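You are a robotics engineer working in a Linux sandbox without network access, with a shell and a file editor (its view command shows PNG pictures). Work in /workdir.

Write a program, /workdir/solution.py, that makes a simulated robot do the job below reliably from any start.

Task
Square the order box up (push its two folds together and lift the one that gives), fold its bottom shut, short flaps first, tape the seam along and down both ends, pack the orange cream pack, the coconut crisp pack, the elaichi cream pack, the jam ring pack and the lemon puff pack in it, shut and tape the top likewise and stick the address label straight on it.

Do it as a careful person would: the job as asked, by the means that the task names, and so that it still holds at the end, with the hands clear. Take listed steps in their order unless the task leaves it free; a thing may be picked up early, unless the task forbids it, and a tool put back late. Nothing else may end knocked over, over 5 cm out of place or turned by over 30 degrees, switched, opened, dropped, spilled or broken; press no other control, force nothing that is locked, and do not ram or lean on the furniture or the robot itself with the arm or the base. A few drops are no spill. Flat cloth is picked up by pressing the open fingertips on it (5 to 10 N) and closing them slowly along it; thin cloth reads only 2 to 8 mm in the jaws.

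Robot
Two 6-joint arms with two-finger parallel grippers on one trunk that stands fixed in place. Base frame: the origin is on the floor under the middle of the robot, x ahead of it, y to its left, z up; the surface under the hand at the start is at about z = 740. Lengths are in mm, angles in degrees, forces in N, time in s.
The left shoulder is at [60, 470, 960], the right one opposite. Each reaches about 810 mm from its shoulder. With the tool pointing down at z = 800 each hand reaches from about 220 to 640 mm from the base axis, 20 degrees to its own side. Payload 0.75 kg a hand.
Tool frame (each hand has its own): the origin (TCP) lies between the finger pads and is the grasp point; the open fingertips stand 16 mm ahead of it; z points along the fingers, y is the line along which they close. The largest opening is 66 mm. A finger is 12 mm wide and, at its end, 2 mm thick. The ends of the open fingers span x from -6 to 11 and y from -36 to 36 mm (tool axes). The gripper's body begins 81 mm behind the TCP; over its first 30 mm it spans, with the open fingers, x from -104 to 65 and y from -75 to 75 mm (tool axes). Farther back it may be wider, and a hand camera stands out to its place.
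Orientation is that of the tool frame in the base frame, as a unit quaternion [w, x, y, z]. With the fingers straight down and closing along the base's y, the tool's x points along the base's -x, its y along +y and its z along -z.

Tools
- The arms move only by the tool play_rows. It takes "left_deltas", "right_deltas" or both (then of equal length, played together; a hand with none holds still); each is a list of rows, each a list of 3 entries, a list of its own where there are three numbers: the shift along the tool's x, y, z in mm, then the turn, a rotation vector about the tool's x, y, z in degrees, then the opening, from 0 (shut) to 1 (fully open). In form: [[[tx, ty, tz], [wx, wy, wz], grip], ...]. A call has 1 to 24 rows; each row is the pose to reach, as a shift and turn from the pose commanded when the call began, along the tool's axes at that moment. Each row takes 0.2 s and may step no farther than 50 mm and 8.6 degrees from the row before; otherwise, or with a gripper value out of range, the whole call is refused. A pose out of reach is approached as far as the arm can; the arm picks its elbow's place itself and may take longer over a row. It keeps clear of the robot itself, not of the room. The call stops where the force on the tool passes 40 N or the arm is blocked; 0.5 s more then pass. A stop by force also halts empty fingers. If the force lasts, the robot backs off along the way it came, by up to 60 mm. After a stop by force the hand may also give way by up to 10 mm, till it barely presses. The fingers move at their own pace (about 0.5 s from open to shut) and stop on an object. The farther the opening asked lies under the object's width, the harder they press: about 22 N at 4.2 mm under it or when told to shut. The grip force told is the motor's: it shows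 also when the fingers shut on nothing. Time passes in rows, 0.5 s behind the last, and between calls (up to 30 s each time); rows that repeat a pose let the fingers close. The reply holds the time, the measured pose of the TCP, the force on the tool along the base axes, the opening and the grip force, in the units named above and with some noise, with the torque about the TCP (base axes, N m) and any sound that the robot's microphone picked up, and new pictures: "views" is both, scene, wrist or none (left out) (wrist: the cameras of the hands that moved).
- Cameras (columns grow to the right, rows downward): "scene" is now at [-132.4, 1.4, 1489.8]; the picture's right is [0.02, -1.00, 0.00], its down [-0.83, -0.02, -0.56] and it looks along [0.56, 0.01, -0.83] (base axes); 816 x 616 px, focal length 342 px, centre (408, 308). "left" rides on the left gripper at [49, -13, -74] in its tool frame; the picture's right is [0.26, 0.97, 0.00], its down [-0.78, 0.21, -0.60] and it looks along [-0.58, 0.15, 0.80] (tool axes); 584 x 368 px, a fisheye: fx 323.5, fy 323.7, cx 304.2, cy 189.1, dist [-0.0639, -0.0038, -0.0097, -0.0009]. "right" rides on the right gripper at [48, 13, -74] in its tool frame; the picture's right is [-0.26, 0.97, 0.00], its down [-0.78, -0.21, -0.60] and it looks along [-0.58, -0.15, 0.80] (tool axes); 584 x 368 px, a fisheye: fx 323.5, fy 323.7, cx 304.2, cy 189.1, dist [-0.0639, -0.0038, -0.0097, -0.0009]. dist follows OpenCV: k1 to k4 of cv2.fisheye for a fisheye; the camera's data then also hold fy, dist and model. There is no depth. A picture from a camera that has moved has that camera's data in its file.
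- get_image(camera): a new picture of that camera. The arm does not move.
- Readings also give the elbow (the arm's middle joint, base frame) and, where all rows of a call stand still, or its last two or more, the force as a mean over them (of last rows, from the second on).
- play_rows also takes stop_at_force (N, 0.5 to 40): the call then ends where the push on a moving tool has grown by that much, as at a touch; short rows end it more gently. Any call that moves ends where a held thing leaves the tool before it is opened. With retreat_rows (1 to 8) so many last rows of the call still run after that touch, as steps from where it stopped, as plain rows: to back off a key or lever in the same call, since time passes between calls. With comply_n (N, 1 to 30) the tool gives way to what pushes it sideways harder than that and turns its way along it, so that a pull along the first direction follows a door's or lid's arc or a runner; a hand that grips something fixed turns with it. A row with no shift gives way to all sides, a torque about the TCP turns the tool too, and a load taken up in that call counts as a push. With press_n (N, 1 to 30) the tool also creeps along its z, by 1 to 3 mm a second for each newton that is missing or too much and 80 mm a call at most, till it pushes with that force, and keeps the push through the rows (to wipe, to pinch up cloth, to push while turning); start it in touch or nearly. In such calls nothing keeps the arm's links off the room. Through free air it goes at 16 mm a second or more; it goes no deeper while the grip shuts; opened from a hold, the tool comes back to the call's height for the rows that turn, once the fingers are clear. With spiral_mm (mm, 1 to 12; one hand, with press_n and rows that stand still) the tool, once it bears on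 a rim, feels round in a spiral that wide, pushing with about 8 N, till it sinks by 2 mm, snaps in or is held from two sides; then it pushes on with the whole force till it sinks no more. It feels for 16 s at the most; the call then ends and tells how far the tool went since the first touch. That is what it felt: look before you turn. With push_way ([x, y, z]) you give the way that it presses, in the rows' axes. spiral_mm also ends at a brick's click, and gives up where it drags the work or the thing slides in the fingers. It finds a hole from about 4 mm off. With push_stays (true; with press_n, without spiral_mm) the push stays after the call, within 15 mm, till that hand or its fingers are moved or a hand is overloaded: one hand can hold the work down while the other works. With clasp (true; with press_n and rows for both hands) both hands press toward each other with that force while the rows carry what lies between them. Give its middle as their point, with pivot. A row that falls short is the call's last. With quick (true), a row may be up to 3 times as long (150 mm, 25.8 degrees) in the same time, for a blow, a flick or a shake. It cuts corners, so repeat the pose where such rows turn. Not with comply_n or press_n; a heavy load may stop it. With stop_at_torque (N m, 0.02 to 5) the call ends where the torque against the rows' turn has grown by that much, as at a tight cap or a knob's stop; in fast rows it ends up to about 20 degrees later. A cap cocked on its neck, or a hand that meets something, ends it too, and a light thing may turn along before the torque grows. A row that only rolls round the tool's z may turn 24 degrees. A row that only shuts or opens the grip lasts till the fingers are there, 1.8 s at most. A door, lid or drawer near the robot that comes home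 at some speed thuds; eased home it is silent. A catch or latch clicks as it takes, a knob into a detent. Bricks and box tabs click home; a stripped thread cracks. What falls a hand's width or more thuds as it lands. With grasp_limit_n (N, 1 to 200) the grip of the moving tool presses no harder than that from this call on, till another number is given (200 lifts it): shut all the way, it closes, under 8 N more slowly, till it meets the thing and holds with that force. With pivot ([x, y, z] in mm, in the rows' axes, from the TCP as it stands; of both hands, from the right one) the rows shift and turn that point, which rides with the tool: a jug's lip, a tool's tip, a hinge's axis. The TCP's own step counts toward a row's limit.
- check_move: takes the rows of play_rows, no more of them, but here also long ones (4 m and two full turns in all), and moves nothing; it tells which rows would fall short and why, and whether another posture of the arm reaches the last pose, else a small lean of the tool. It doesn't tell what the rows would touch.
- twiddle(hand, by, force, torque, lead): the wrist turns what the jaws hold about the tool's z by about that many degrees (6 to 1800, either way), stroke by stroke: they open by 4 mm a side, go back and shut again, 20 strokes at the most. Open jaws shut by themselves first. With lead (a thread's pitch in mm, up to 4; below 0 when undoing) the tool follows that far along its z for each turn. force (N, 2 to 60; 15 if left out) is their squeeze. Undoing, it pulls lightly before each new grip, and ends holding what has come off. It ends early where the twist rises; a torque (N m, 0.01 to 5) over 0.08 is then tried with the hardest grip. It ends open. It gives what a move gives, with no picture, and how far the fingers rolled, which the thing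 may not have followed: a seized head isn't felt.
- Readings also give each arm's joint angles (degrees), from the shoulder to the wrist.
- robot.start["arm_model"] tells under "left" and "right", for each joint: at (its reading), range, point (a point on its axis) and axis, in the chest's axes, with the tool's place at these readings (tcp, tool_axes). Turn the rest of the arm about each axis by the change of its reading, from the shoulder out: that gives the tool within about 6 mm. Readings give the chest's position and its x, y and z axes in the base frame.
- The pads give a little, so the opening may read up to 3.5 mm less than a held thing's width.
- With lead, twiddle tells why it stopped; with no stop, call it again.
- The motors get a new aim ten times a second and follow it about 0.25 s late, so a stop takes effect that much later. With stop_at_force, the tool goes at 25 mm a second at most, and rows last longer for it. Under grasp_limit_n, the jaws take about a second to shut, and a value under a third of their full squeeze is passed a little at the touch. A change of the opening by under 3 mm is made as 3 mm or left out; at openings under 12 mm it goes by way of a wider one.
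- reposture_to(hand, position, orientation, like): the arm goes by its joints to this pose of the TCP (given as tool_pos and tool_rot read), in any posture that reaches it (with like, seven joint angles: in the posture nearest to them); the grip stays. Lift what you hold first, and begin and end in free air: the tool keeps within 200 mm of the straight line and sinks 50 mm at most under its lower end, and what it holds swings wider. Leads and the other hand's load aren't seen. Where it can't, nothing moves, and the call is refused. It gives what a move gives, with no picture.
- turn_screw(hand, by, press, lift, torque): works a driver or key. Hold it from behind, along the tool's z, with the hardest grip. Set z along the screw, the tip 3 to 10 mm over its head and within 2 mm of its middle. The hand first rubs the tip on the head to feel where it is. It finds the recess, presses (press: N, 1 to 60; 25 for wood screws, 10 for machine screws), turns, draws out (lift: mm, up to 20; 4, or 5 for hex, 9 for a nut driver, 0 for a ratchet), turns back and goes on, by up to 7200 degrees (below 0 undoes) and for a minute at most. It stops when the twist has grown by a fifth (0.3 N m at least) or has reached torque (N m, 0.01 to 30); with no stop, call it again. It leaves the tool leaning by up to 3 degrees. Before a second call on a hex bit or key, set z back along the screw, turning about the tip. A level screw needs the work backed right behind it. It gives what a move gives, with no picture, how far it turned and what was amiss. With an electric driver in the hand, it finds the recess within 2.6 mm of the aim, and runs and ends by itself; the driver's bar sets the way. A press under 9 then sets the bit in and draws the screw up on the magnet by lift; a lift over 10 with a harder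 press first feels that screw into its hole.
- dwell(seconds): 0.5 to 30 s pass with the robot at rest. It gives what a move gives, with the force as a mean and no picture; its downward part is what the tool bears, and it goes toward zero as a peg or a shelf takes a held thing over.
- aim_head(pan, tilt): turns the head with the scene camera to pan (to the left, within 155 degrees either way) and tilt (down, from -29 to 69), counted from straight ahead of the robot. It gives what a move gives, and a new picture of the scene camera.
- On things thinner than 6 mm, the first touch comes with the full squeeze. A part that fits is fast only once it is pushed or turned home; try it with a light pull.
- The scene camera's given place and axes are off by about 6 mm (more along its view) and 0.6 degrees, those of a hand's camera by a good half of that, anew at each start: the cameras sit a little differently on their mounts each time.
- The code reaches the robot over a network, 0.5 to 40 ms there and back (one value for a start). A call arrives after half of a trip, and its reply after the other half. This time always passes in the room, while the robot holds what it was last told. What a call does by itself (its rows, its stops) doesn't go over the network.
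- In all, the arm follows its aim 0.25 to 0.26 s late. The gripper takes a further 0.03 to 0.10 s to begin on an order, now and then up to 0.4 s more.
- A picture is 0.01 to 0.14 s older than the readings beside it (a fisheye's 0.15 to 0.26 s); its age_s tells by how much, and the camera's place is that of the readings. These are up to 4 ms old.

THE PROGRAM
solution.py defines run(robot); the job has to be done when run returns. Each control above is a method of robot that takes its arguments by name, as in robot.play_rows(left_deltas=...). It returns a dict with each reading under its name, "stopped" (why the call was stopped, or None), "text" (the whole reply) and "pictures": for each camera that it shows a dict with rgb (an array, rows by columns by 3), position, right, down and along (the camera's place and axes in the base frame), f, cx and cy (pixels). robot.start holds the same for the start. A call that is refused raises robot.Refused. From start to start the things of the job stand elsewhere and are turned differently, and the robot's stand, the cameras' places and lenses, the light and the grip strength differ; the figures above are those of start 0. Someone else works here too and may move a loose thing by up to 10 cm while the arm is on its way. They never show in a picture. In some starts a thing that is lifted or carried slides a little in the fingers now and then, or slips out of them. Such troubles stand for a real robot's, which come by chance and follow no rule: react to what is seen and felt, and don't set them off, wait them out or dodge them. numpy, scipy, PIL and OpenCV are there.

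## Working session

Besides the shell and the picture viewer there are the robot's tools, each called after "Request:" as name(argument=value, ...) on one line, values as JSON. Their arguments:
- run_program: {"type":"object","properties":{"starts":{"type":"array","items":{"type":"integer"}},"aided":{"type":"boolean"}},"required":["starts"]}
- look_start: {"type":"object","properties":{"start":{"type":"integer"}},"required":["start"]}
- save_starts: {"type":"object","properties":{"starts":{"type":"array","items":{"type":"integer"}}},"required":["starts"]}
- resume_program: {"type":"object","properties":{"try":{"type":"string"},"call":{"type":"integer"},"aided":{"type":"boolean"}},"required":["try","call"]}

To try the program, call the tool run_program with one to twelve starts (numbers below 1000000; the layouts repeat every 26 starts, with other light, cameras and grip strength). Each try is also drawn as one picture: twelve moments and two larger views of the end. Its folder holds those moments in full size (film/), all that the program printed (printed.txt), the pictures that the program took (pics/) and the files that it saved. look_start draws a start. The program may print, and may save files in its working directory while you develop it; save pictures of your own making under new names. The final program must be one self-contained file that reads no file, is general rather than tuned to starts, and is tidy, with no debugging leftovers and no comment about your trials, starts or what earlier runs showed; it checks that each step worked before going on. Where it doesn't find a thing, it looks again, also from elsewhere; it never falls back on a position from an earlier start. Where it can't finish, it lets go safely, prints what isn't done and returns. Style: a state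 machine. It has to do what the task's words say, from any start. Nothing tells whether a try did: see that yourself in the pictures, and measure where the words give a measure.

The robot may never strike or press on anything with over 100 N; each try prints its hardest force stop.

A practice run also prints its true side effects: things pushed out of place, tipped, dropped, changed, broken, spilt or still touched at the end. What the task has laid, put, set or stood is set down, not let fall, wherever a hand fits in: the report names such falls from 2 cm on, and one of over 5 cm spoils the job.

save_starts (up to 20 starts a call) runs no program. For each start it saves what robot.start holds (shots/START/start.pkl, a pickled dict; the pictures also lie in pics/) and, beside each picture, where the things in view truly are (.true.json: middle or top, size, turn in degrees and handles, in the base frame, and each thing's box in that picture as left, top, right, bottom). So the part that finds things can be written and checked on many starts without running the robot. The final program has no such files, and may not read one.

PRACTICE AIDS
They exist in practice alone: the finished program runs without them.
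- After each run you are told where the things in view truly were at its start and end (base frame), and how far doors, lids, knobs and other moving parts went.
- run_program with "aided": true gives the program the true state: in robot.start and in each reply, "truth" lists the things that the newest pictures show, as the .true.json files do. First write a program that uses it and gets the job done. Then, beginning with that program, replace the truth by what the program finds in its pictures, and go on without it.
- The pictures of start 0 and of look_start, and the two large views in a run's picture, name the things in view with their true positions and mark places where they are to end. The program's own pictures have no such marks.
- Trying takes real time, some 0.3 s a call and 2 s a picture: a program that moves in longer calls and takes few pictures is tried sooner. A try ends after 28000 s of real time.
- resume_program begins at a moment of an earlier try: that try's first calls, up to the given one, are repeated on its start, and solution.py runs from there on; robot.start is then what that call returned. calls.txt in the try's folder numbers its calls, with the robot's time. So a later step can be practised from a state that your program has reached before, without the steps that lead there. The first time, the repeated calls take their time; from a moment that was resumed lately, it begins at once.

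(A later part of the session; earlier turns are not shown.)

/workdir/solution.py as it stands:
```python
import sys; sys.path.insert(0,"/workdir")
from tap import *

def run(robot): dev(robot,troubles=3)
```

```bash
cd /workdir && wc -l src/*.py && cat mk.sh build.sh
```

```text
  162 src/a_geom.py
  233 src/b_arms.py
  138 src/c_calib.py
  146 src/d_paths.py
  190 src/e_box.py
  181 src/f_things.py
  148 src/g_poses.py
  712 src/h_job.py
 1910 total
#!/bin/bash
# mk.sh "args of dev()" -> writes the dev solution.py
./build.sh; printf 'import sys; sys.path.insert(0,"/workdir")\nfrom tap import *\n%b\ndef run(robot): dev(robot,%s)\n' "$2" "$1" > /workdir/solution.py
#!/bin/bash
cat /workdir/src/[a-z]_*.py > /workdir/lib.py
```

```bash
cd /workdir && cat src/a_geom.py src/b_arms.py
```

```text
from collections import Counter
from contextlib import suppress
from dataclasses import dataclass, replace
from functools import cached_property, partial

import cv2
import numpy as np
from scipy.ndimage import map_coordinates
from scipy.spatial.distance import cdist
from scipy.spatial.transform import Rotation

X, Y, Z = np.eye(3)
TABLE = 740.0


class Trouble(Exception):
    """A step did not give the result that it should have."""


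# ---------------------------------------------------------------- geometry

def vec(*values):
    return np.array(values, float)


def unit(v):
    return np.asarray(v, float) / np.linalg.norm(v)


def sind(a):
    return np.sin(np.radians(a))


def cosd(a):
    return np.cos(np.radians(a))


def wrap(a, period=360.0):
    return (a + period / 2) % period - period / 2


def heading(v):
    return np.degrees(np.arctan2(v[1], v[0]))


def turn(v):
    """Rotation matrix of a rotation vector in degrees."""
    return cv2.Rodrigues(np.radians(np.asarray(v, float)))[0]


def turn_of(R):
    return np.degrees(Rotation.from_matrix(R).as_rotvec())


def frame(z, y):
    """Tool axes from the way the fingers point and the line they close along."""
    z = unit(z)
    y = unit(y - z * (y @ z))
    return np.column_stack([np.cross(y, z), y, z])


def from_quat(q):
    return Rotation.from_quat([q[1], q[2], q[3], q[0]]).as_matrix()


def to_quat(R):
    x, y, z, w = Rotation.from_matrix(R).as_quat().tolist()
    return [w, x, y, z]


# -------------------------------------------------------------- kinematics
# Joints: waist, shoulder, elbow, forearm roll, wrist pitch, wrist roll.

UPPER_ARM, FOREARM, HAND, ELBOW_CRANK = 305.9, 300.0, 200.0, 11.25
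JOINT_LOW = vec(-175, -104, 2, -175, -105, -175)
JOINT_HIGH = vec(175, 70, 178, 175, 126, 175)


def chain(shoulder, q):
    """Tool position and axes, and a point and the axis of each joint."""
    waist = turn(Z * q[0])
    elbow = shoulder + waist @ vec(sind(q[1] + ELBOW_CRANK), 0, cosd(q[1] + ELBOW_CRANK)) * UPPER_ARM
    fore = waist @ turn(Y * (q[1] + q[2] - 90))
    wrist = elbow + FOREARM * fore[:, 0]
    rolled = fore @ turn(X * q[3])
    hand = rolled @ turn(Y * q[4]) @ turn(X * q[5])
    R = np.column_stack([-hand[:, 2], hand[:, 1], hand[:, 0]])
    points = np.array([shoulder, shoulder, elbow, wrist, wrist, wrist])
    axes = np.array([Z, waist[:, 1], waist[:, 1], fore[:, 0], rolled[:, 1], hand[:, 0]])
    return wrist + HAND * R[:, 2], R, points, axes


def jacobian(shoulder, q, at):
    """Shift of a point (mm) and turn (degrees) for a degree of each joint."""
    _, _, points, axes = chain(shoulder, q)
    return np.vstack([np.radians(np.cross(axes, at - points)).T, axes.T])


def postures(shoulder, p, R):
    """Both wrist postures that give a tool pose; none if it is out of reach."""
    w = p - HAND * R[:, 2] - shoulder
    d = np.linalg.norm(w)
    if not 60 < d < UPPER_ARM + FOREARM - 0.5:
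        return []
    lift = np.degrees(np.arccos((UPPER_ARM ** 2 + d * d - FOREARM ** 2) / (2 * UPPER_ARM * d)))
    bend = np.degrees(np.arccos((d * d - UPPER_ARM ** 2 - FOREARM ** 2) / (2 * UPPER_ARM * FOREARM)))
    arm = [heading(w), np.degrees(np.arctan2(np.hypot(w[0], w[1]), w[2])) - lift - ELBOW_CRANK, bend + ELBOW_CRANK]
    fore = turn(Z * arm[0]) @ turn(Y * (arm[1] + arm[2] - 90))
    M = fore.T @ np.column_stack([R[:, 2], R[:, 1], -R[:, 0]])
    a, b, c = np.degrees([np.arctan2(M[1, 0], -M[2, 0]), np.arccos(np.clip(M[0, 0], -1, 1)),
                          np.arctan2(M[0, 1], M[0, 2])])
    return [vec(*arm, a, b, c), vec(*arm, wrap(a + 180), -b, wrap(c + 180))]


def joint_room(q):
    """Degrees left to the nearest joint limit."""
    return min((q - JOINT_LOW).min(), (JOINT_HIGH - q).min())


# ----------------------------------------------------------------- cameras

class View:
    """A picture with the pose and the lens of the camera that took it."""

    def __init__(self, picture):
        self.rgb = picture['rgb']
        self.p = np.array(picture['position'], float)
        u, _, vt = np.linalg.svd(np.column_stack([picture['right'], picture['down'], picture['along']]))
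        self.R = u @ vt
        self.focal = vec(picture['f'], picture.get('fy', picture['f']))
        self.centre = vec(picture['cx'], picture['cy'])
        self.dist = picture.get('dist')

    def _stretch(self, angle):
        a2, k = angle * angle, self.dist
        return 1 + a2 * (k[0] + a2 * (k[1] + a2 * (k[2] + a2 * k[3])))

    def pixel(self, points):
        q = (np.asarray(points, float) - self.p) @ self.R
        if self.dist is None:
            return q[..., :2] / np.maximum(q[..., 2:], 1.0) * self.focal + self.centre
        r = np.hypot(q[..., 0], q[..., 1]) + 1e-9
        angle = np.arctan2(r, q[..., 2])
        scale = angle * self._stretch(np.minimum(angle, 1.15)) / r
        return q[..., :2] * scale[..., None] * self.focal + self.centre

    def ray(self, pixels):
        m = (np.asarray(pixels, float) - self.centre) / self.focal
        if self.dist is None:
            q = np.concatenate([m, np.ones_like(m[..., :1])], -1)
        else:
            r = np.linalg.norm(m, axis=-1, keepdims=True) + 1e-9
            angle = r
            for _ in range(10):
                angle = r / self._stretch(np.minimum(angle, 1.15))
            q = np.concatenate([m / r * np.sin(angle), np.cos(angle)], -1)
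        q = q @ self.R.T
        return q / np.linalg.norm(q, axis=-1, keepdims=True)

    def on_level(self, pixels, z):
        d = self.ray(pixels)
        return self.p + d * (z - self.p[2]) / d[..., 2:]


# -------------------------------------------------------------------- arms

TIP = 16.0                                              # fingertips ahead of the TCP
SAG = vec(0, 0.15, -0.10, 0, 0, 0)                      # motors rest this far off their aim ...
SAG_PER_NM = vec(0, 0.145, 0.155, 0.45, 0.30, 0.5)      # ... and this much more under load
GIVE_PER_NM = vec(0.8, 0.21, 0.25, 0.9, 0.45, 4.5)       # what they give to a push on the tool
DRAG = vec(0.08, 0.20, 0.14, 0.17, 0.25, 0.30)          # friction makes them trail by this ...
DRAG_PER_NM = vec(0, 0.085, 0.105, 0.40, 0.05, 0.3)     # ... and by this much more under load
MOST_TORQUE = 10.0                                      # the shoulder cannot bear much more (N m)


class Arm:
    """One arm. Poses are true ones: joint offsets, sag and friction are allowed for here."""

    def __init__(self, name, reading):
        self.name = name
        self.side = 1 if name == 'left' else -1
        self.signs = vec(-1, 1, 1, -1, 1, -1) if name == 'left' else np.ones(6)
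        self.shoulder = np.array(reading['chest position']) + reading['arm_model'][name]['point'][1]
        self.offset = np.zeros(6)
        self.mount = (np.zeros(3), np.eye(3))
        self.way = np.zeros(6)
        self.push = np.zeros(3)
        self.hold(None)
        self.read(reading)
        self.grip = min(1.0, self.opening / 66)
        self.aim = (self.read_p, self.read_R)
        self.goal_q = self.q

    def hold(self, thing, weight=0.0, middle=TIP * Z, contact=TIP * Z, corners=(), underside=Z):
        """Notes what the hand holds, with its points and the side that is to stay down, in tool axes."""
        self.holds, self.load, self.contact, self.underside = thing, (weight, middle), contact, underside
        self.carried = np.reshape(corners, (-1, 3))

    def read(self, reading):
        self.motors = np.array(reading[self.name + '_joint angles'])[[0, 1, 3, 4, 5, 6]] * self.signs
        self.read_p = np.array(reading[self.name + '_tool_pos'])
        self.read_R = from_quat(reading[self.name + '_tool_rot'])
        self.force = np.array(reading[self.name + '_wrist_force'])
        self.opening = reading[self.name + '_opening']

    @property
    def q(self):
        return self.motors + self.offset

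    @property
    def pose(self):
        """Where the tool is."""
        p, R = chain(self.shoulder, self.q)[:2]
        p0, R0 = chain(self.shoulder, self.motors)[:2]
        return self.read_p + p - p0, R @ R0.T @ self.read_R

    @property
    def goal(self):
        """Where the tool was last sent."""
        return chain(self.shoulder, self.goal_q)[:2]

    @property
    def lag(self):
        """How far the point of contact is held off its goal."""
        (p, R), (goal_p, goal_R) = self.pose, self.goal
        return p - goal_p + (R - goal_R) @ self.contact

    def solve(self, p, R, near=None):
        """The joint angles for a pose that lie nearest to the given ones."""
        near = self.goal_q if near is None else near
        found = postures(self.shoulder, p, R)
        if not found:
            raise Trouble(f'the {self.name} arm cannot reach {np.round(p)}')
        return min(found, key=lambda q: np.abs(q - near).sum())

    def torque(self, q):
        """What the weight of the arm and its load puts on each joint (N m)."""
        p, R, points, axes = chain(self.shoulder, q)
        shoulder, elbow, wrist = points[1:4]
        weights = [((shoulder + elbow) / 2, 7.8, 2), (elbow + 0.35 * (wrist - elbow), 3.1, 3),
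                   (elbow + 0.8 * (wrist - elbow), 3.9, 4), (wrist + 40 * R[:, 2], 1.2, 5),
                   (wrist + 100 * R[:, 2] - 10 * R[:, 0], 6.4, 6), (p + R @ self.load[1], self.load[0], 6)]
        torque = np.zeros(6)
        for at, newtons, joints in weights:
            torque[:joints] += newtons / 1000 * (np.cross(at - points, -Z) * axes).sum(1)[:joints]
        return torque

    def give(self, q):
        """How the joints yield (degrees) to a newton along each axis at the point of contact."""
        p, R, points, axes = chain(self.shoulder, q)
        return GIVE_PER_NM[:, None] * np.cross(axes, p + R @ self.contact - points) / 1000

    @property
    def felt(self):
        """The force with which the tool pushes, from how far the joints are held off their aim."""
        give, off = self.give(self.q), self.q - self.goal_q
        trust = 1 / vec(0.1, 0.2, 0.2, 0.3, 0.25, 0.5)
        return self.push - np.linalg.lstsq(give * trust[:, None], off * trust, rcond=None)[0]

    def command(self, q, way, push):
        """The pose to command so that the joints, moving this way, rest at q and push with this force."""
        torque = self.torque(q)
        lead = (DRAG + DRAG_PER_NM * np.abs(torque)) * way - SAG - SAG_PER_NM * torque + self.give(q) @ push
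        return chain(self.shoulder, q - self.offset + lead)[:2]

    def plan(self, path):
        """Rows (joints, way, commanded pose, grip, push) along a path of (position, axes, grip, push)."""
        q, way, rows = self.goal_q, self.way, []
        for p, R, grip, push in path:
            new = self.solve(p, R, q)
            if joint_room(new - self.offset) < 1 or np.abs(new - q).max() > 22:
                raise Trouble(f'the {self.name} arm has no posture for {np.round(p)}')
            q, way = new, np.clip(way + (new - q) / 0.15, -1, 1)
            rows.append((q, way, self.command(q, way, push), grip, push))
        return rows


class Body:
    """The robot: both arms and the cameras."""

    def __init__(self, robot):
        self.robot = robot
        self.left, self.right = self.arms = Arm('left', robot.start), Arm('right', robot.start)
        self.head_shift, self.head_turn = np.zeros(3), np.eye(3)
        self.gains = {}
        self.blocks = {}
        self.heard = ''

    def call(self, name, **arguments):
        try:
            reply = getattr(self.robot, name)(**arguments)
        except self.robot.Refused as refusal:
            raise Trouble(f'{name} was refused: {refusal}') from None
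        if 'left_tool_pos' in reply:
            for arm in self.arms:
                arm.read(reply)
        self.heard += str(reply.get('heard', ''))
        return reply

    def look(self, arm=None):
        """A picture from an arm's camera or, with none, from the head's."""
        name = arm.name if arm else 'scene'
        self.call('dwell', seconds=0.5)
        view = View(self.call('get_image', camera=name)['pictures'][name])
        view.arm, view.gains = arm, self.gains.get(name)
        if arm is None:
            view.p, view.R = view.p + self.head_shift, self.head_turn @ view.R
        else:
            p, view.tool = arm.pose
            to_true = view.tool @ arm.read_R.T
            view.p = p + to_true @ (view.p - arm.read_p) + view.tool @ arm.mount[0]
            view.R = view.tool @ arm.mount[1] @ arm.read_R.T @ view.R
            view.q = arm.q
        return view

    def swing(self, arm, q, splits=3):
        """Takes an arm through free air to these joint angles, in halves if the whole way is refused."""
        way = np.clip(arm.way + (q - arm.q) / 0.15, -1, 1)
        p, R = arm.command(q, way, np.zeros(3))
        like = np.insert((q - arm.offset) * arm.signs, 2, 0.0)
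        try:
            reply = self.call('reposture_to', hand=arm.name, position=p.tolist(), orientation=to_quat(R),
                              like=like.tolist())
        except Trouble:
            if not splits:
                raise
            self.swing(arm, (arm.goal_q + q) / 2, splits - 1)
            return self.swing(arm, q, splits - 1)
        arm.goal_q, arm.way, arm.aim, arm.push = q, way, (p, R), np.zeros(3)
        if reply['stopped']:
            arm.goal_q, arm.aim = arm.q, (arm.read_p, arm.read_R)
            raise Trouble(f'the {arm.name} arm was stopped on its way')

    def glide(self, arm, q, legs):
        """Takes the point of contact along a straight line by the joints, which also gets past a straight wrist."""
        start = arm.goal_q
        ends = [p + R @ arm.contact for p, R, *_ in (chain(arm.shoulder, start), chain(arm.shoulder, q))]
        for k in np.linspace(0, 1, legs + 1)[1:]:
            now = start + (q - start) * k
            for _ in range(10):
                p, R = chain(arm.shoulder, now)[:2]
                at = p + R @ arm.contact
                now[:3] += np.linalg.solve(jacobian(arm.shoulder, now, at)[:3, :3], ends[0] + (ends[1] - ends[0]) * k - at)
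            self.swing(arm, now)

    def move(self, routes, step=24.0, spin=6.0, wait=0):
        """Moves arms in step along their lists of (position, axes, grip, push); None keeps a value."""
        paths = {arm: [(*arm.goal, arm.grip, arm.push)] for arm in routes}
        for i in range(max(map(len, routes.values()))):
            legs, count = {}, 1
            for arm, route in routes.items():
                old = paths[arm][-1]
                new = tuple(route[min(i, len(route) - 1)]) + (None,) * 3
                p, R, grip, push = (was if now is None else now for was, now in zip(old, new))
                shift, twist, more = p - old[0], turn_of(old[1].T @ R), push - old[3]
                legs[arm] = (old, shift, twist, grip, more)
                count = max(count, np.linalg.norm(shift) / step + np.linalg.norm(more) / 3,
                            np.linalg.norm(twist) / spin + np.linalg.norm(more) / 10)
            count = int(np.ceil(count - 1e-6))
            for arm, (old, shift, twist, grip, more) in legs.items():
                paths[arm] += [(old[0] + shift * k / count, old[1] @ turn(twist * k / count), grip,
                                old[3] + more * k / count) for k in range(1, count + 1)]
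        plans = {arm: arm.plan(path[1:] + path[-1:] * wait) for arm, path in paths.items()}
        for first in range(0, len(next(iter(plans.values()))), 24):
            self._play({arm: rows[first:first + 24] for arm, rows in plans.items()})

    def _play(self, plans):
        deltas = {arm.name + '_deltas': [[(arm.aim[1].T @ (p - arm.aim[0])).tolist(),
                                          turn_of(arm.aim[1].T @ R).tolist(), float(grip)]
                                         for _, _, (p, R), grip, _ in rows] for arm, rows in plans.items()}
        reply = self.call('play_rows', **deltas)
        if reply['stopped'] or any('out of reach' in key for key in reply):
            for arm, rows in plans.items():
                _, arm.way, _, arm.grip, _ = min(rows, key=lambda row: np.abs(row[0] - arm.q).sum())
                arm.goal_q, arm.aim, arm.push = arm.q, (arm.read_p, arm.read_R), np.zeros(3)
            for arm in plans:
                with suppress(Trouble):
                    self.swing(arm, arm.q, splits=0)
            raise Trouble(reply['stopped'] or 'a hand fell short of its path')
        for arm, rows in plans.items():
            arm.goal_q, arm.way, arm.aim, arm.grip, arm.push = rows[-1]

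    def go(self, arm, *route, **options):
        self.move({arm: route}, **options)

    def both(self, *pairs, **options):
        self.move(dict(zip(self.arms, zip(*pairs))), **options)

    def grip(self, arm, grip, wait=3):
        self.go(arm, (None, None, grip), wait=wait)

    def lift_off(self, arm, *shifts):
        """Ends a push and takes the hand through these shifts from where it is."""
        p, R = arm.goal
        self.go(arm, (p, R, None, np.zeros(3)), *[(p + shift, R) for shift in shifts], step=15)
```

```bash
cd /workdir && sed -n 1,420p src/h_job.py
```

```text
# ------------------------------------------------------------------ the job

# Where the box is worked on (x, y, yaw), and where the gun waits meanwhile.
FLAT_SITE, ROLL_SITE, TAPE_SITE = (405, -45, 90), (388, -30, 90), (388, -102, 138)
PACK_SITE, LABEL_SITE = (383, 40, 90), (400, 60, 90)
GUN_PARK = Place(vec(585, -470, GUN_LEVEL), 25.0)
# For each pack: where along the box it goes down, where it is laid, and the level that it lies on.
PACK_SLOTS = ((-50, -50, 8), (12, -48, 8), (14, 14, 4), (-49, -49, 52), (12, 12, 48))
LABEL_OFF_SEAM = -48.0
TRIES = 4


class Job:
    """The state machine. Each state looks at how things are, does its step, checks it and names the next state."""

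    def __init__(self, robot):
        self.body = Body(robot)
        self.left, self.right = self.body.arms
        self.box = Box(440, 130, 90, LYING, shear=2)
        self.edges = self.label = self.gun = self.gun_home = self.gun_hold = None
        self.packs, self.bare = {}, []
        self.tries, self.attempt = Counter(), 0
        self.to_do = ['square the box up', 'shut its bottom', 'tape its bottom', *(f'pack the {name}' for name in PACKS),
                      'shut its top', 'tape its top', 'stick the label on', 'put the tape gun back']

    def run(self, state=None):
        state = state or self.survey
        while state:
            self.attempt = self.tries[state.__name__, len(self.to_do)]
            self.tries[state.__name__, len(self.to_do)] += 1
            if self.attempt >= TRIES:
                return self.give_up()
            try:
                state = state()
            except Trouble as trouble:
                print(f'{state.__name__}: {trouble}')
                self.withdraw()
        print('The box is packed, taped and labelled.')

    def done(self, step):
        if step in self.to_do:
            self.to_do.remove(step)

    def withdraw(self):
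        """Takes the hands up and away; one that holds the flaps down stays."""
        for arm in self.body.arms:
            if arm.holds != 'flaps':
                with suppress(Trouble):
                    if arm.holds is None and arm.grip < 0.05:
                        self.body.grip(arm, 0.3)
                    p, R = arm.goal
                    if clearance(self.body, arm, arm.goal_q) < 30:
                        self.body.lift_off(arm, Z * 10 - R[:, 2] * 15, Z * max(40, 990 - p[2]) - R[:, 2] * 25)
                with suppress(Trouble):
                    travel(self.body, arm, REST[arm.name])

    def rest(self, *arms):
        for arm in arms or self.body.arms:
            travel(self.body, arm, REST[arm.name])

    def give_up(self):
        with suppress(Trouble):
            if self.left.holds == 'flaps':
                self.left.hold(None)
            self.withdraw()
            if self.right.holds == 'gun':
                self.put_gun(GUN_PARK)
            self.rest()
        print('Not done:', ', '.join(self.to_do))

    # ---- looking

    def seek(self, what, finder):
        """Finds a thing with the head's camera or, failing that, with the cameras of free hands."""
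        found = finder(self.body.look())
        free = [arm for arm in self.body.arms if arm.holds is None and not arm.push.any()]
        if found is None and free:
            self.rest(*free)
            found = finder(self.body.look())
        for arm in free:
            for q in SURVEY[arm.name][:4]:
                if found is not None:
                    break
                if clearance(self.body, arm, vec(*q)) > 30:
                    travel(self.body, arm, vec(*q))
                    found = finder(self.body.look(arm))
                    self.rest(arm)
        if found is None:
            raise Trouble(f'{what} is not to be seen')
        return found

    def expect(self, box):
        self.box, self.body.blocks['box'] = box, box.block

    def see_box(self, *others):
        """Finds the box, in the shape that it should have or in one of these others."""
        def finder(view):
            self.edges = EdgeMap(view)
            box = max((self.edges.search(box, 136, 33) for box in (self.box, *others)), key=self.edges.rate)
            return box if self.edges.clarity(box) > 0.115 else None

        self.expect(self.seek('the box', finder))
        return self.box

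    def see_flaps(self, *which):
        self.expect(self.edges.settle(self.edges.fit_flaps(self.box, self.box.end, which)))
        return [getattr(self.box, self.box.end)[i] for i in which]

    def see_gun(self):
        self.gun = self.seek('the tape gun', find_gun)
        self.body.blocks['gun'] = Block(self.gun.p, (310, 125, 60), self.gun.axes)

    def see_pack(self, name):
        keep_off = [block for key, block in self.body.blocks.items() if key not in PACKS]
        self.packs[name] = pack = self.seek(f'the {name}', lambda view: find_pack(view, name, (210, -300), (800, 620), keep_off))
        self.body.blocks[name] = Block(pack.p, (140, 50, 50), pack.axes)
        return pack

    def confirm(self, what, arm, shape, place, mm):
        """Makes sure that a thing still lies under the hand that is about to take it."""
        seen, share = fit_place(self.body.look(arm), shape, place, 0.2)
        if share < 0.15 or np.any(np.abs((seen.p - place.p) @ place.axes) > (20, mm, 1)):
            raise Trouble(f'{what} has been moved')

    def approach(self, routes):
        """Brings hands to the starts of their routes and makes sure that the box is still where it was."""
        for arm, route in routes.items():
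            if route[0][2] is not None and abs(route[0][2] - arm.grip) > 0.01:
                self.body.grip(arm, route[0][2], wait=1)
            reach(self.body, arm, route)
        edges = EdgeMap(self.body.look())
        found = edges.search(self.box, 112, 18)
        if not found.is_at((self.box.x, self.box.y, self.box.yaw), 7, 3) and edges.rate(found) > edges.rate(self.box) + 25:
            self.expect(found)
            raise Trouble('the box has been moved')

    def approach_both(self, *pairs):
        self.approach(dict(zip(self.body.arms, zip(*pairs))))

    # ---- moving the box

    def place_box(self, site, mm, degrees):
        """Brings the box to a site, by its upright flaps or by pressing on its upper face."""
        for _ in range(4):
            if self.box.is_at(site, mm, degrees):
                return
            upright_flaps = self.box.roll != LYING and max(getattr(self.box, self.box.end)) < 45
            (self.carry_box if upright_flaps else self.slide_box)(self.box, site)
            self.expect(self.box.at(site))
            self.see_box()
        if not self.box.is_at(site, 2 * mm, 2 * degrees):
            raise Trouble('the box does not go to its site')

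    def carry_box(self, box, site):
        body, there = self.body, box.at(site)
        way = [on_flap_tops(box.at(site, part), 0, 12) for part in np.linspace(0, 1, 8)]
        self.approach_both(on_flap_tops(box, 0.6, 50), on_flap_tops(box, 0.6), *way)
        body.both(on_flap_tops(box, 0.6, 15), on_flap_tops(box, 0.6), step=15)
        body.both(on_flap_tops(box, 0), wait=4)
        if min(arm.opening for arm in body.arms) < 0.5:
            raise Trouble('a hand has missed its flap')
        packed = len(PACKS) - len(self.packs)
        self.left.hold(None, 1 + 0.5 * packed)
        self.right.hold(None, 1 + 0.7 * packed)
        try:
            body.both(*way, step=15, spin=4)
            body.both(on_flap_tops(there, 0), step=6)
        finally:
            for arm in body.arms:
                arm.hold(None)
        body.both(on_flap_tops(there, 0), wait=1)
        body.both(on_flap_tops(there, 0.6), wait=3)
        body.both(on_flap_tops(there, 0.6, 15), on_flap_tops(there, 0.6, 55))

    def slide_box(self, box, site):
        there = box.at(site)
        way = [on_lid(box.at(site, part), 8) for part in np.linspace(0, 1, 8)]
        self.approach_both(on_lid(box, gap=40), *way)
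        self.body.both(on_lid(box), way[0], step=10, wait=1)
        drags = [3 * unit(end[0] - start[0] + 1e-3) for start, end in zip(way[0], way[-1])]
        self.body.both(*[[(p, R, grip, push + drag) for (p, R, grip, push), drag in zip(pair, drags)] for pair in way],
                       on_lid(there, 8), on_lid(there), on_lid(there, gap=60), step=12, spin=3)

    def roll_box(self, roll, site):
        """Clasps the box by its ends, turns it about its length and sets it down at a site."""
        body, box = self.body, self.box
        there = replace(box.at(site), roll=roll)
        start, end = (each.centre + each.axes[:, 2] * 14 * (box.bottom == SHUT) for each in (box, there))
        first = 180 if box.roll == LYING else 0
        last, over = first + roll - box.roll, np.append((start + end)[:2] / 2, 930)
        dips = [15 * cosd(angle) ** 2 for angle in (first, last)]

        def hands(x, y, z, *more):
            return on_ends(vec(x, y, z), *more)

        keys = [(*start, box.yaw, first, dips[0], 10), (*start[:2], 925, box.yaw, first, 3, 10),
                (*over, (box.yaw + there.yaw) / 2, (first + last) / 2, 0, 10), (*end[:2], 920, there.yaw, last, 0, 10),
                (*(end + Z * 30), there.yaw, last, dips[1] * 0.7, 10), (*(end - Z * 3), there.yaw, last, dips[1] * 0.8, 10)]
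        beside, after = hands(*keys[0][:6], 0, 30), hands(*keys[-1][:6], 0, 25)
        way = sweep(hands, keys, 8)
        self.approach_both([raised(pose, Z * 60) for pose in beside], beside, *way)
        body.both(beside)
        body.both(hands(*keys[0][:6], 0, 3), hands(*keys[0]), step=10, wait=2)
        body.both(*way, step=15)
        self.expect(there)
        body.both(hands(*keys[-1][:6]), after, step=10)
        body.both([raised(pose, Z * 100 - pose[1][:, 2] * 15) for pose in after])

    # ---- the gun

    def take_gun(self):
        body, arm = self.body, self.right
        if arm.holds == 'gun' and arm.opening > 12:
            return
        arm.hold(None)
        self.see_gun()
        body.grip(arm, 0.75, wait=1)
        p, R = on_handle(self.gun)
        q = max(postures(arm.shoulder, p, R), key=joint_room, default=None)
        travel(body, arm, arm.solve(p + Z * 90, R, q))
        body.glide(arm, arm.solve(p + Z * 48, R), 1)
        self.confirm('the tape gun', arm, GUN_SHAPE, self.gun, 12)
        body.glide(arm, q, 2)
        body.grip(arm, 0, wait=4)
        if not 15 < arm.opening < 28:
            body.grip(arm, 0.75)
            raise Trouble('the handle of the tape gun is not in the jaws')
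        del body.blocks['gun']
        self.gun_home = self.gun_home or self.gun
        self.hold_gun(*gun_in_hand(GUN_SLANT + 2))
        body.glide(arm, arm.solve(p + Z * 60, R), 2)
        if arm.opening < 12:
            raise Trouble('the tape gun has slipped out')

    def hold_gun(self, middle, axes):
        self.gun_hold = middle, axes
        corners = np.vstack([lattice((-153, -100, -40), (-30, -5), (-20, 20)), lattice((-20, 34, 90), (-48, 8, 62), (-29, 29)),
                             lattice((125, 153), (-62, -22), (-29, 29))])
        self.right.hold('gun', 4.5, middle + axes @ (25 * X), middle + axes @ ROLLER, middle + corners @ axes.T, -axes[:, 2])

    def see_gun_in_hand(self):
        """Measures how the gun sits in the jaws."""
        view, (p, R) = self.body.look(), self.right.pose

        def pose(values):
            middle, axes = gun_in_hand(GUN_SLANT + 2 + values[0], *values[1:])
            return p + R @ middle, R @ axes

        (slant, ahead, up), share = Silhouette(view, HELD_GUN_SHAPE, *pose(FREE), 0.5).fit(pose, vec(4, 4, 2))
        if share < 0.1 or self.right.opening < 12:
            raise Trouble('the tape gun is not in the hand')
        self.hold_gun(*gun_in_hand(GUN_SLANT + 2 + slant, ahead - np.clip(ahead, -11, 11), up))

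    def put_gun(self, place):
        body, arm = self.body, self.right
        middle, axes = self.gun_hold
        R = place.axes @ axes.T
        p = place.p - R @ middle
        q = max(postures(arm.shoulder, p + Z * 20, R), key=joint_room, default=None)
        travel(body, arm, arm.solve(p + Z * 110, R, q))
        body.glide(arm, q, 3)
        body.glide(arm, arm.solve(p - Z * 2, R), 2)
        arm.hold(None)
        body.grip(arm, 0.75)
        self.gun, body.blocks['gun'] = place, Block(place.p, (310, 125, 60), place.axes)
        body.glide(arm, arm.solve(p + Z * 90, R), 3)

    def roller(self, spot, height, slope, wall=0.0, down=0.0):
        """The pose that puts the gun's roller over the seam, pushing on an end wall or downwards."""
        (along, across), arm = self.box.level_axes, self.right
        point = self.box.lid + along * spot + across * 0.6 * wall + Z * (height + 2)
        for angle in slope - np.arange(0, 20, 2):
            ahead, aside = lean(along, angle), -along * cosd(angle) + Z * sind(angle)
            R = np.column_stack([ahead, aside, np.cross(ahead, aside)]) @ self.gun_hold[1].T
            pose = touch(point, R, arm.contact, 0, along * wall - Z * down)
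            if np.linalg.norm(pose[0] - HAND * R[:, 2] - arm.shoulder) < 590:
                break
        return pose

    def roll_tape(self, *keys):
        """Rolls the gun through these roller poses, keeping up a downward push; returns how often the tape was heard to rip."""
        arm, self.body.heard, sink = self.right, '', 0.0
        for key in keys:
            p, R, grip, push = self.roller(*key)
            for _ in range(4):
                self.body.go(arm, (p - Z * sink * (push[2] < 0), R, grip, push), step=8, wait=1)
                if push[2] == 0:
                    break
                before, sink = sink, np.clip(sink - np.clip(arm.lag[2], -5, 5), -12, 15)
                if sink < before + 2:
                    break
        return self.body.heard.count('rip')

    # ---- states

    def survey(self):
        body = self.body
        body.call('aim_head', pan=0, tilt=52)
        for arm in body.arms:
            body.swing(arm, REST[arm.name])
        views = [body.look()]
        for arm in body.arms:
            for q in SURVEY[arm.name]:
                body.swing(arm, vec(*q))
                views.append(body.look(arm))
            body.swing(arm, REST[arm.name])
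        for name, arm in (('scene', None), ('left', self.left), ('right', self.right)):
            body.gains[name] = white_balance([view for view in views if view.arm is arm])
        calibrate(body, views, self.seek('the label', find_label).p)
        self.label = self.seek('the label', find_label)
        body.blocks['feeder'] = Block(self.label.p + vec(14, 0, -37), (145, 110, 76))
        body.blocks['leaflet'] = Block(self.label.p + vec(160, 330, 45), (180, 480, 240))
        self.see_box()
        self.see_gun()
        for name in PACKS:
            self.see_pack(name)
        return self.park_gun

    def park_gun(self):
        self.take_gun()
        self.put_gun(GUN_PARK)
        self.rest(self.right)
        self.see_gun()
        if np.linalg.norm(self.gun.p - GUN_PARK.p) > 60:
            raise Trouble('the tape gun is still in the way')
        return self.square_up

    def see_shear(self):
        box = self.see_box(*(replace(self.box, shear=shear) for shear in (2, 20, 40, 60, 75, 90, 105)))
        for reach_degrees in (12, 4):
            box = self.edges.settle(self.edges.fit_shear(box, np.clip(box.shear + np.linspace(-1, 1, 9) * reach_degrees, 2, 135)))
        self.expect(box)
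        return box

    def open_box(self, box):
        """Pushes the folds together and lifts the right one; the right hand is left holding the box open."""
        body, along = self.body, box.level_axes[0]
        force = 21 + 2 * self.attempt
        keys = [(2, force, 12, 0), (5, force, 12, 0), (10, force, 12, 0), (20, 15, 12, 0), (30, 10, 12, 0), (40, 6, 12, 0),
                (55, 4, 15, 0), (70, 4, 30, 0), (80, 4, 40, -5), (90, 4, 46, -10), (100, 3, 46, -12)]
        keys = [key for key in keys if key[0] > box.shear - 12]
        way = sweep(partial(on_folds, box), keys)
        beside, touching = (on_folds(box, keys[0][0], 0, *keys[0][2:], gap) for gap in (14, 0))
        self.approach_both([raised(pose, Z * 60) for pose in beside], beside, *way)
        body.both([raised(pose, Z * 10) for pose in beside], step=15)
        body.both((beside[0][:3] + (-2 * Z,), beside[1]), (touching[0][:3] + (-2 * Z,), touching[1]), step=5)
        for count, key in enumerate(keys):
            body.both(*way[5 * count - 5:5 * count] or [on_folds(box, *key)], step=12, wait=2 * (key[0] < 15))
            slack = (self.left.lag - self.right.lag) @ along
            if slack > 20 or self.right.felt @ along < key[1] - 10:
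                body.both(*[[raised(pose, FREE) for pose in pair] for pair in way[:5 * count][::-2]], beside, step=12)
                raise Trouble('the fold does not give')
        body.go(self.right, on_corner(box, 100, 15))
        body.call('dwell', seconds=5)
        body.lift_off(self.left, along * 20 + Z * 20, along * 120 + Z * 150)
        self.expect(replace(box, shear=100))
        if self.see_shear().shear < 75:
            raise Trouble('the box has not stayed open')

    def square_up(self):
        body = self.body
        if self.see_shear().shear < 15:
            self.place_box(FLAT_SITE, 20, 4)
        if self.box.shear < 75:
            self.open_box(self.box)
        box = self.box
        keys = [(box.shear, 6), (105, 6), (115, 5), (135, 4)]
        way = sweep(partial(on_back, box), keys)
        self.approach({self.left: [on_back(box, box.shear, gap=50), *way]})
        body.go(self.left, on_back(box, box.shear, gap=15), on_back(box, box.shear), on_back(box, *keys[0]), step=8)
        if self.right.push.any():
            body.lift_off(self.right, -box.level_axes[0] * 15 + Z * 10, -box.level_axes[0] * 100 + Z * 100)
        body.go(self.left, *way, step=10)
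        body.call('dwell', seconds=15 + 5 * self.attempt)
        body.go(self.left, *sweep(partial(on_back, box), [(135, 4), (105, 5), (90, 5)], 8), step=10)
        body.go(self.left, on_back(box, 90), on_back(box, 90, gap=20), step=5, wait=5)
        body.go(self.left, on_back(box, 90, gap=80))
        self.expect(replace(box, shear=90))
        self.rest()
        if self.see_shear().shear < 82:
            raise Trouble(f'the box has sprung back to {self.box.shear:.0f} degrees')
        self.done('square the box up')
        return self.stand_bottom_up

    def stand_bottom_up(self):
        if self.see_box(replace(self.box, roll=BOTTOM_UP)).roll == LYING:
            self.roll_box(BOTTOM_UP, ROLL_SITE)
            self.rest()
            if self.see_box(replace(self.box, roll=LYING)).roll == LYING:
                raise Trouble('the box has not turned')
        self.expect(replace(self.box, shear=90))
        return self.present_box

    def present_box(self):
        self.see_box()
        self.place_box(TAPE_SITE, 10, 3)
        return self.shut_flaps

    def shut_flaps(self):
        body, box = self.body, self.see_box()
        self.see_flaps(0, 2, 1, 3)
        if box.end == 'bottom':
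            self.fold_bottom_flaps(self.box)
        else:
            self.fold_top_flaps(self.box)
        box = self.box
        body.call('dwell', seconds=10)
        body.go(self.left, on_long_flap(box, -1, 90, 15))
        self.left.hold('flaps')
        along, across = box.level_axes
        body.lift_off(self.right, Z * 30 + (across - along) * 10, Z * 70 + (across - along) * 40)
        self.expect(replace(box, **{box.end: SHUT}))
        self.rest(self.right)
        box = self.see_box()
        ajar = self.edges.fit_flaps(box, box.end, (0, 2), range(30, 96, 3))
        if self.edges.rate(ajar) > self.edges.rate(box) + 8 and min(getattr(ajar, box.end)) < 82:
            self.left.hold(None)
            self.expect(box.ajar)
```

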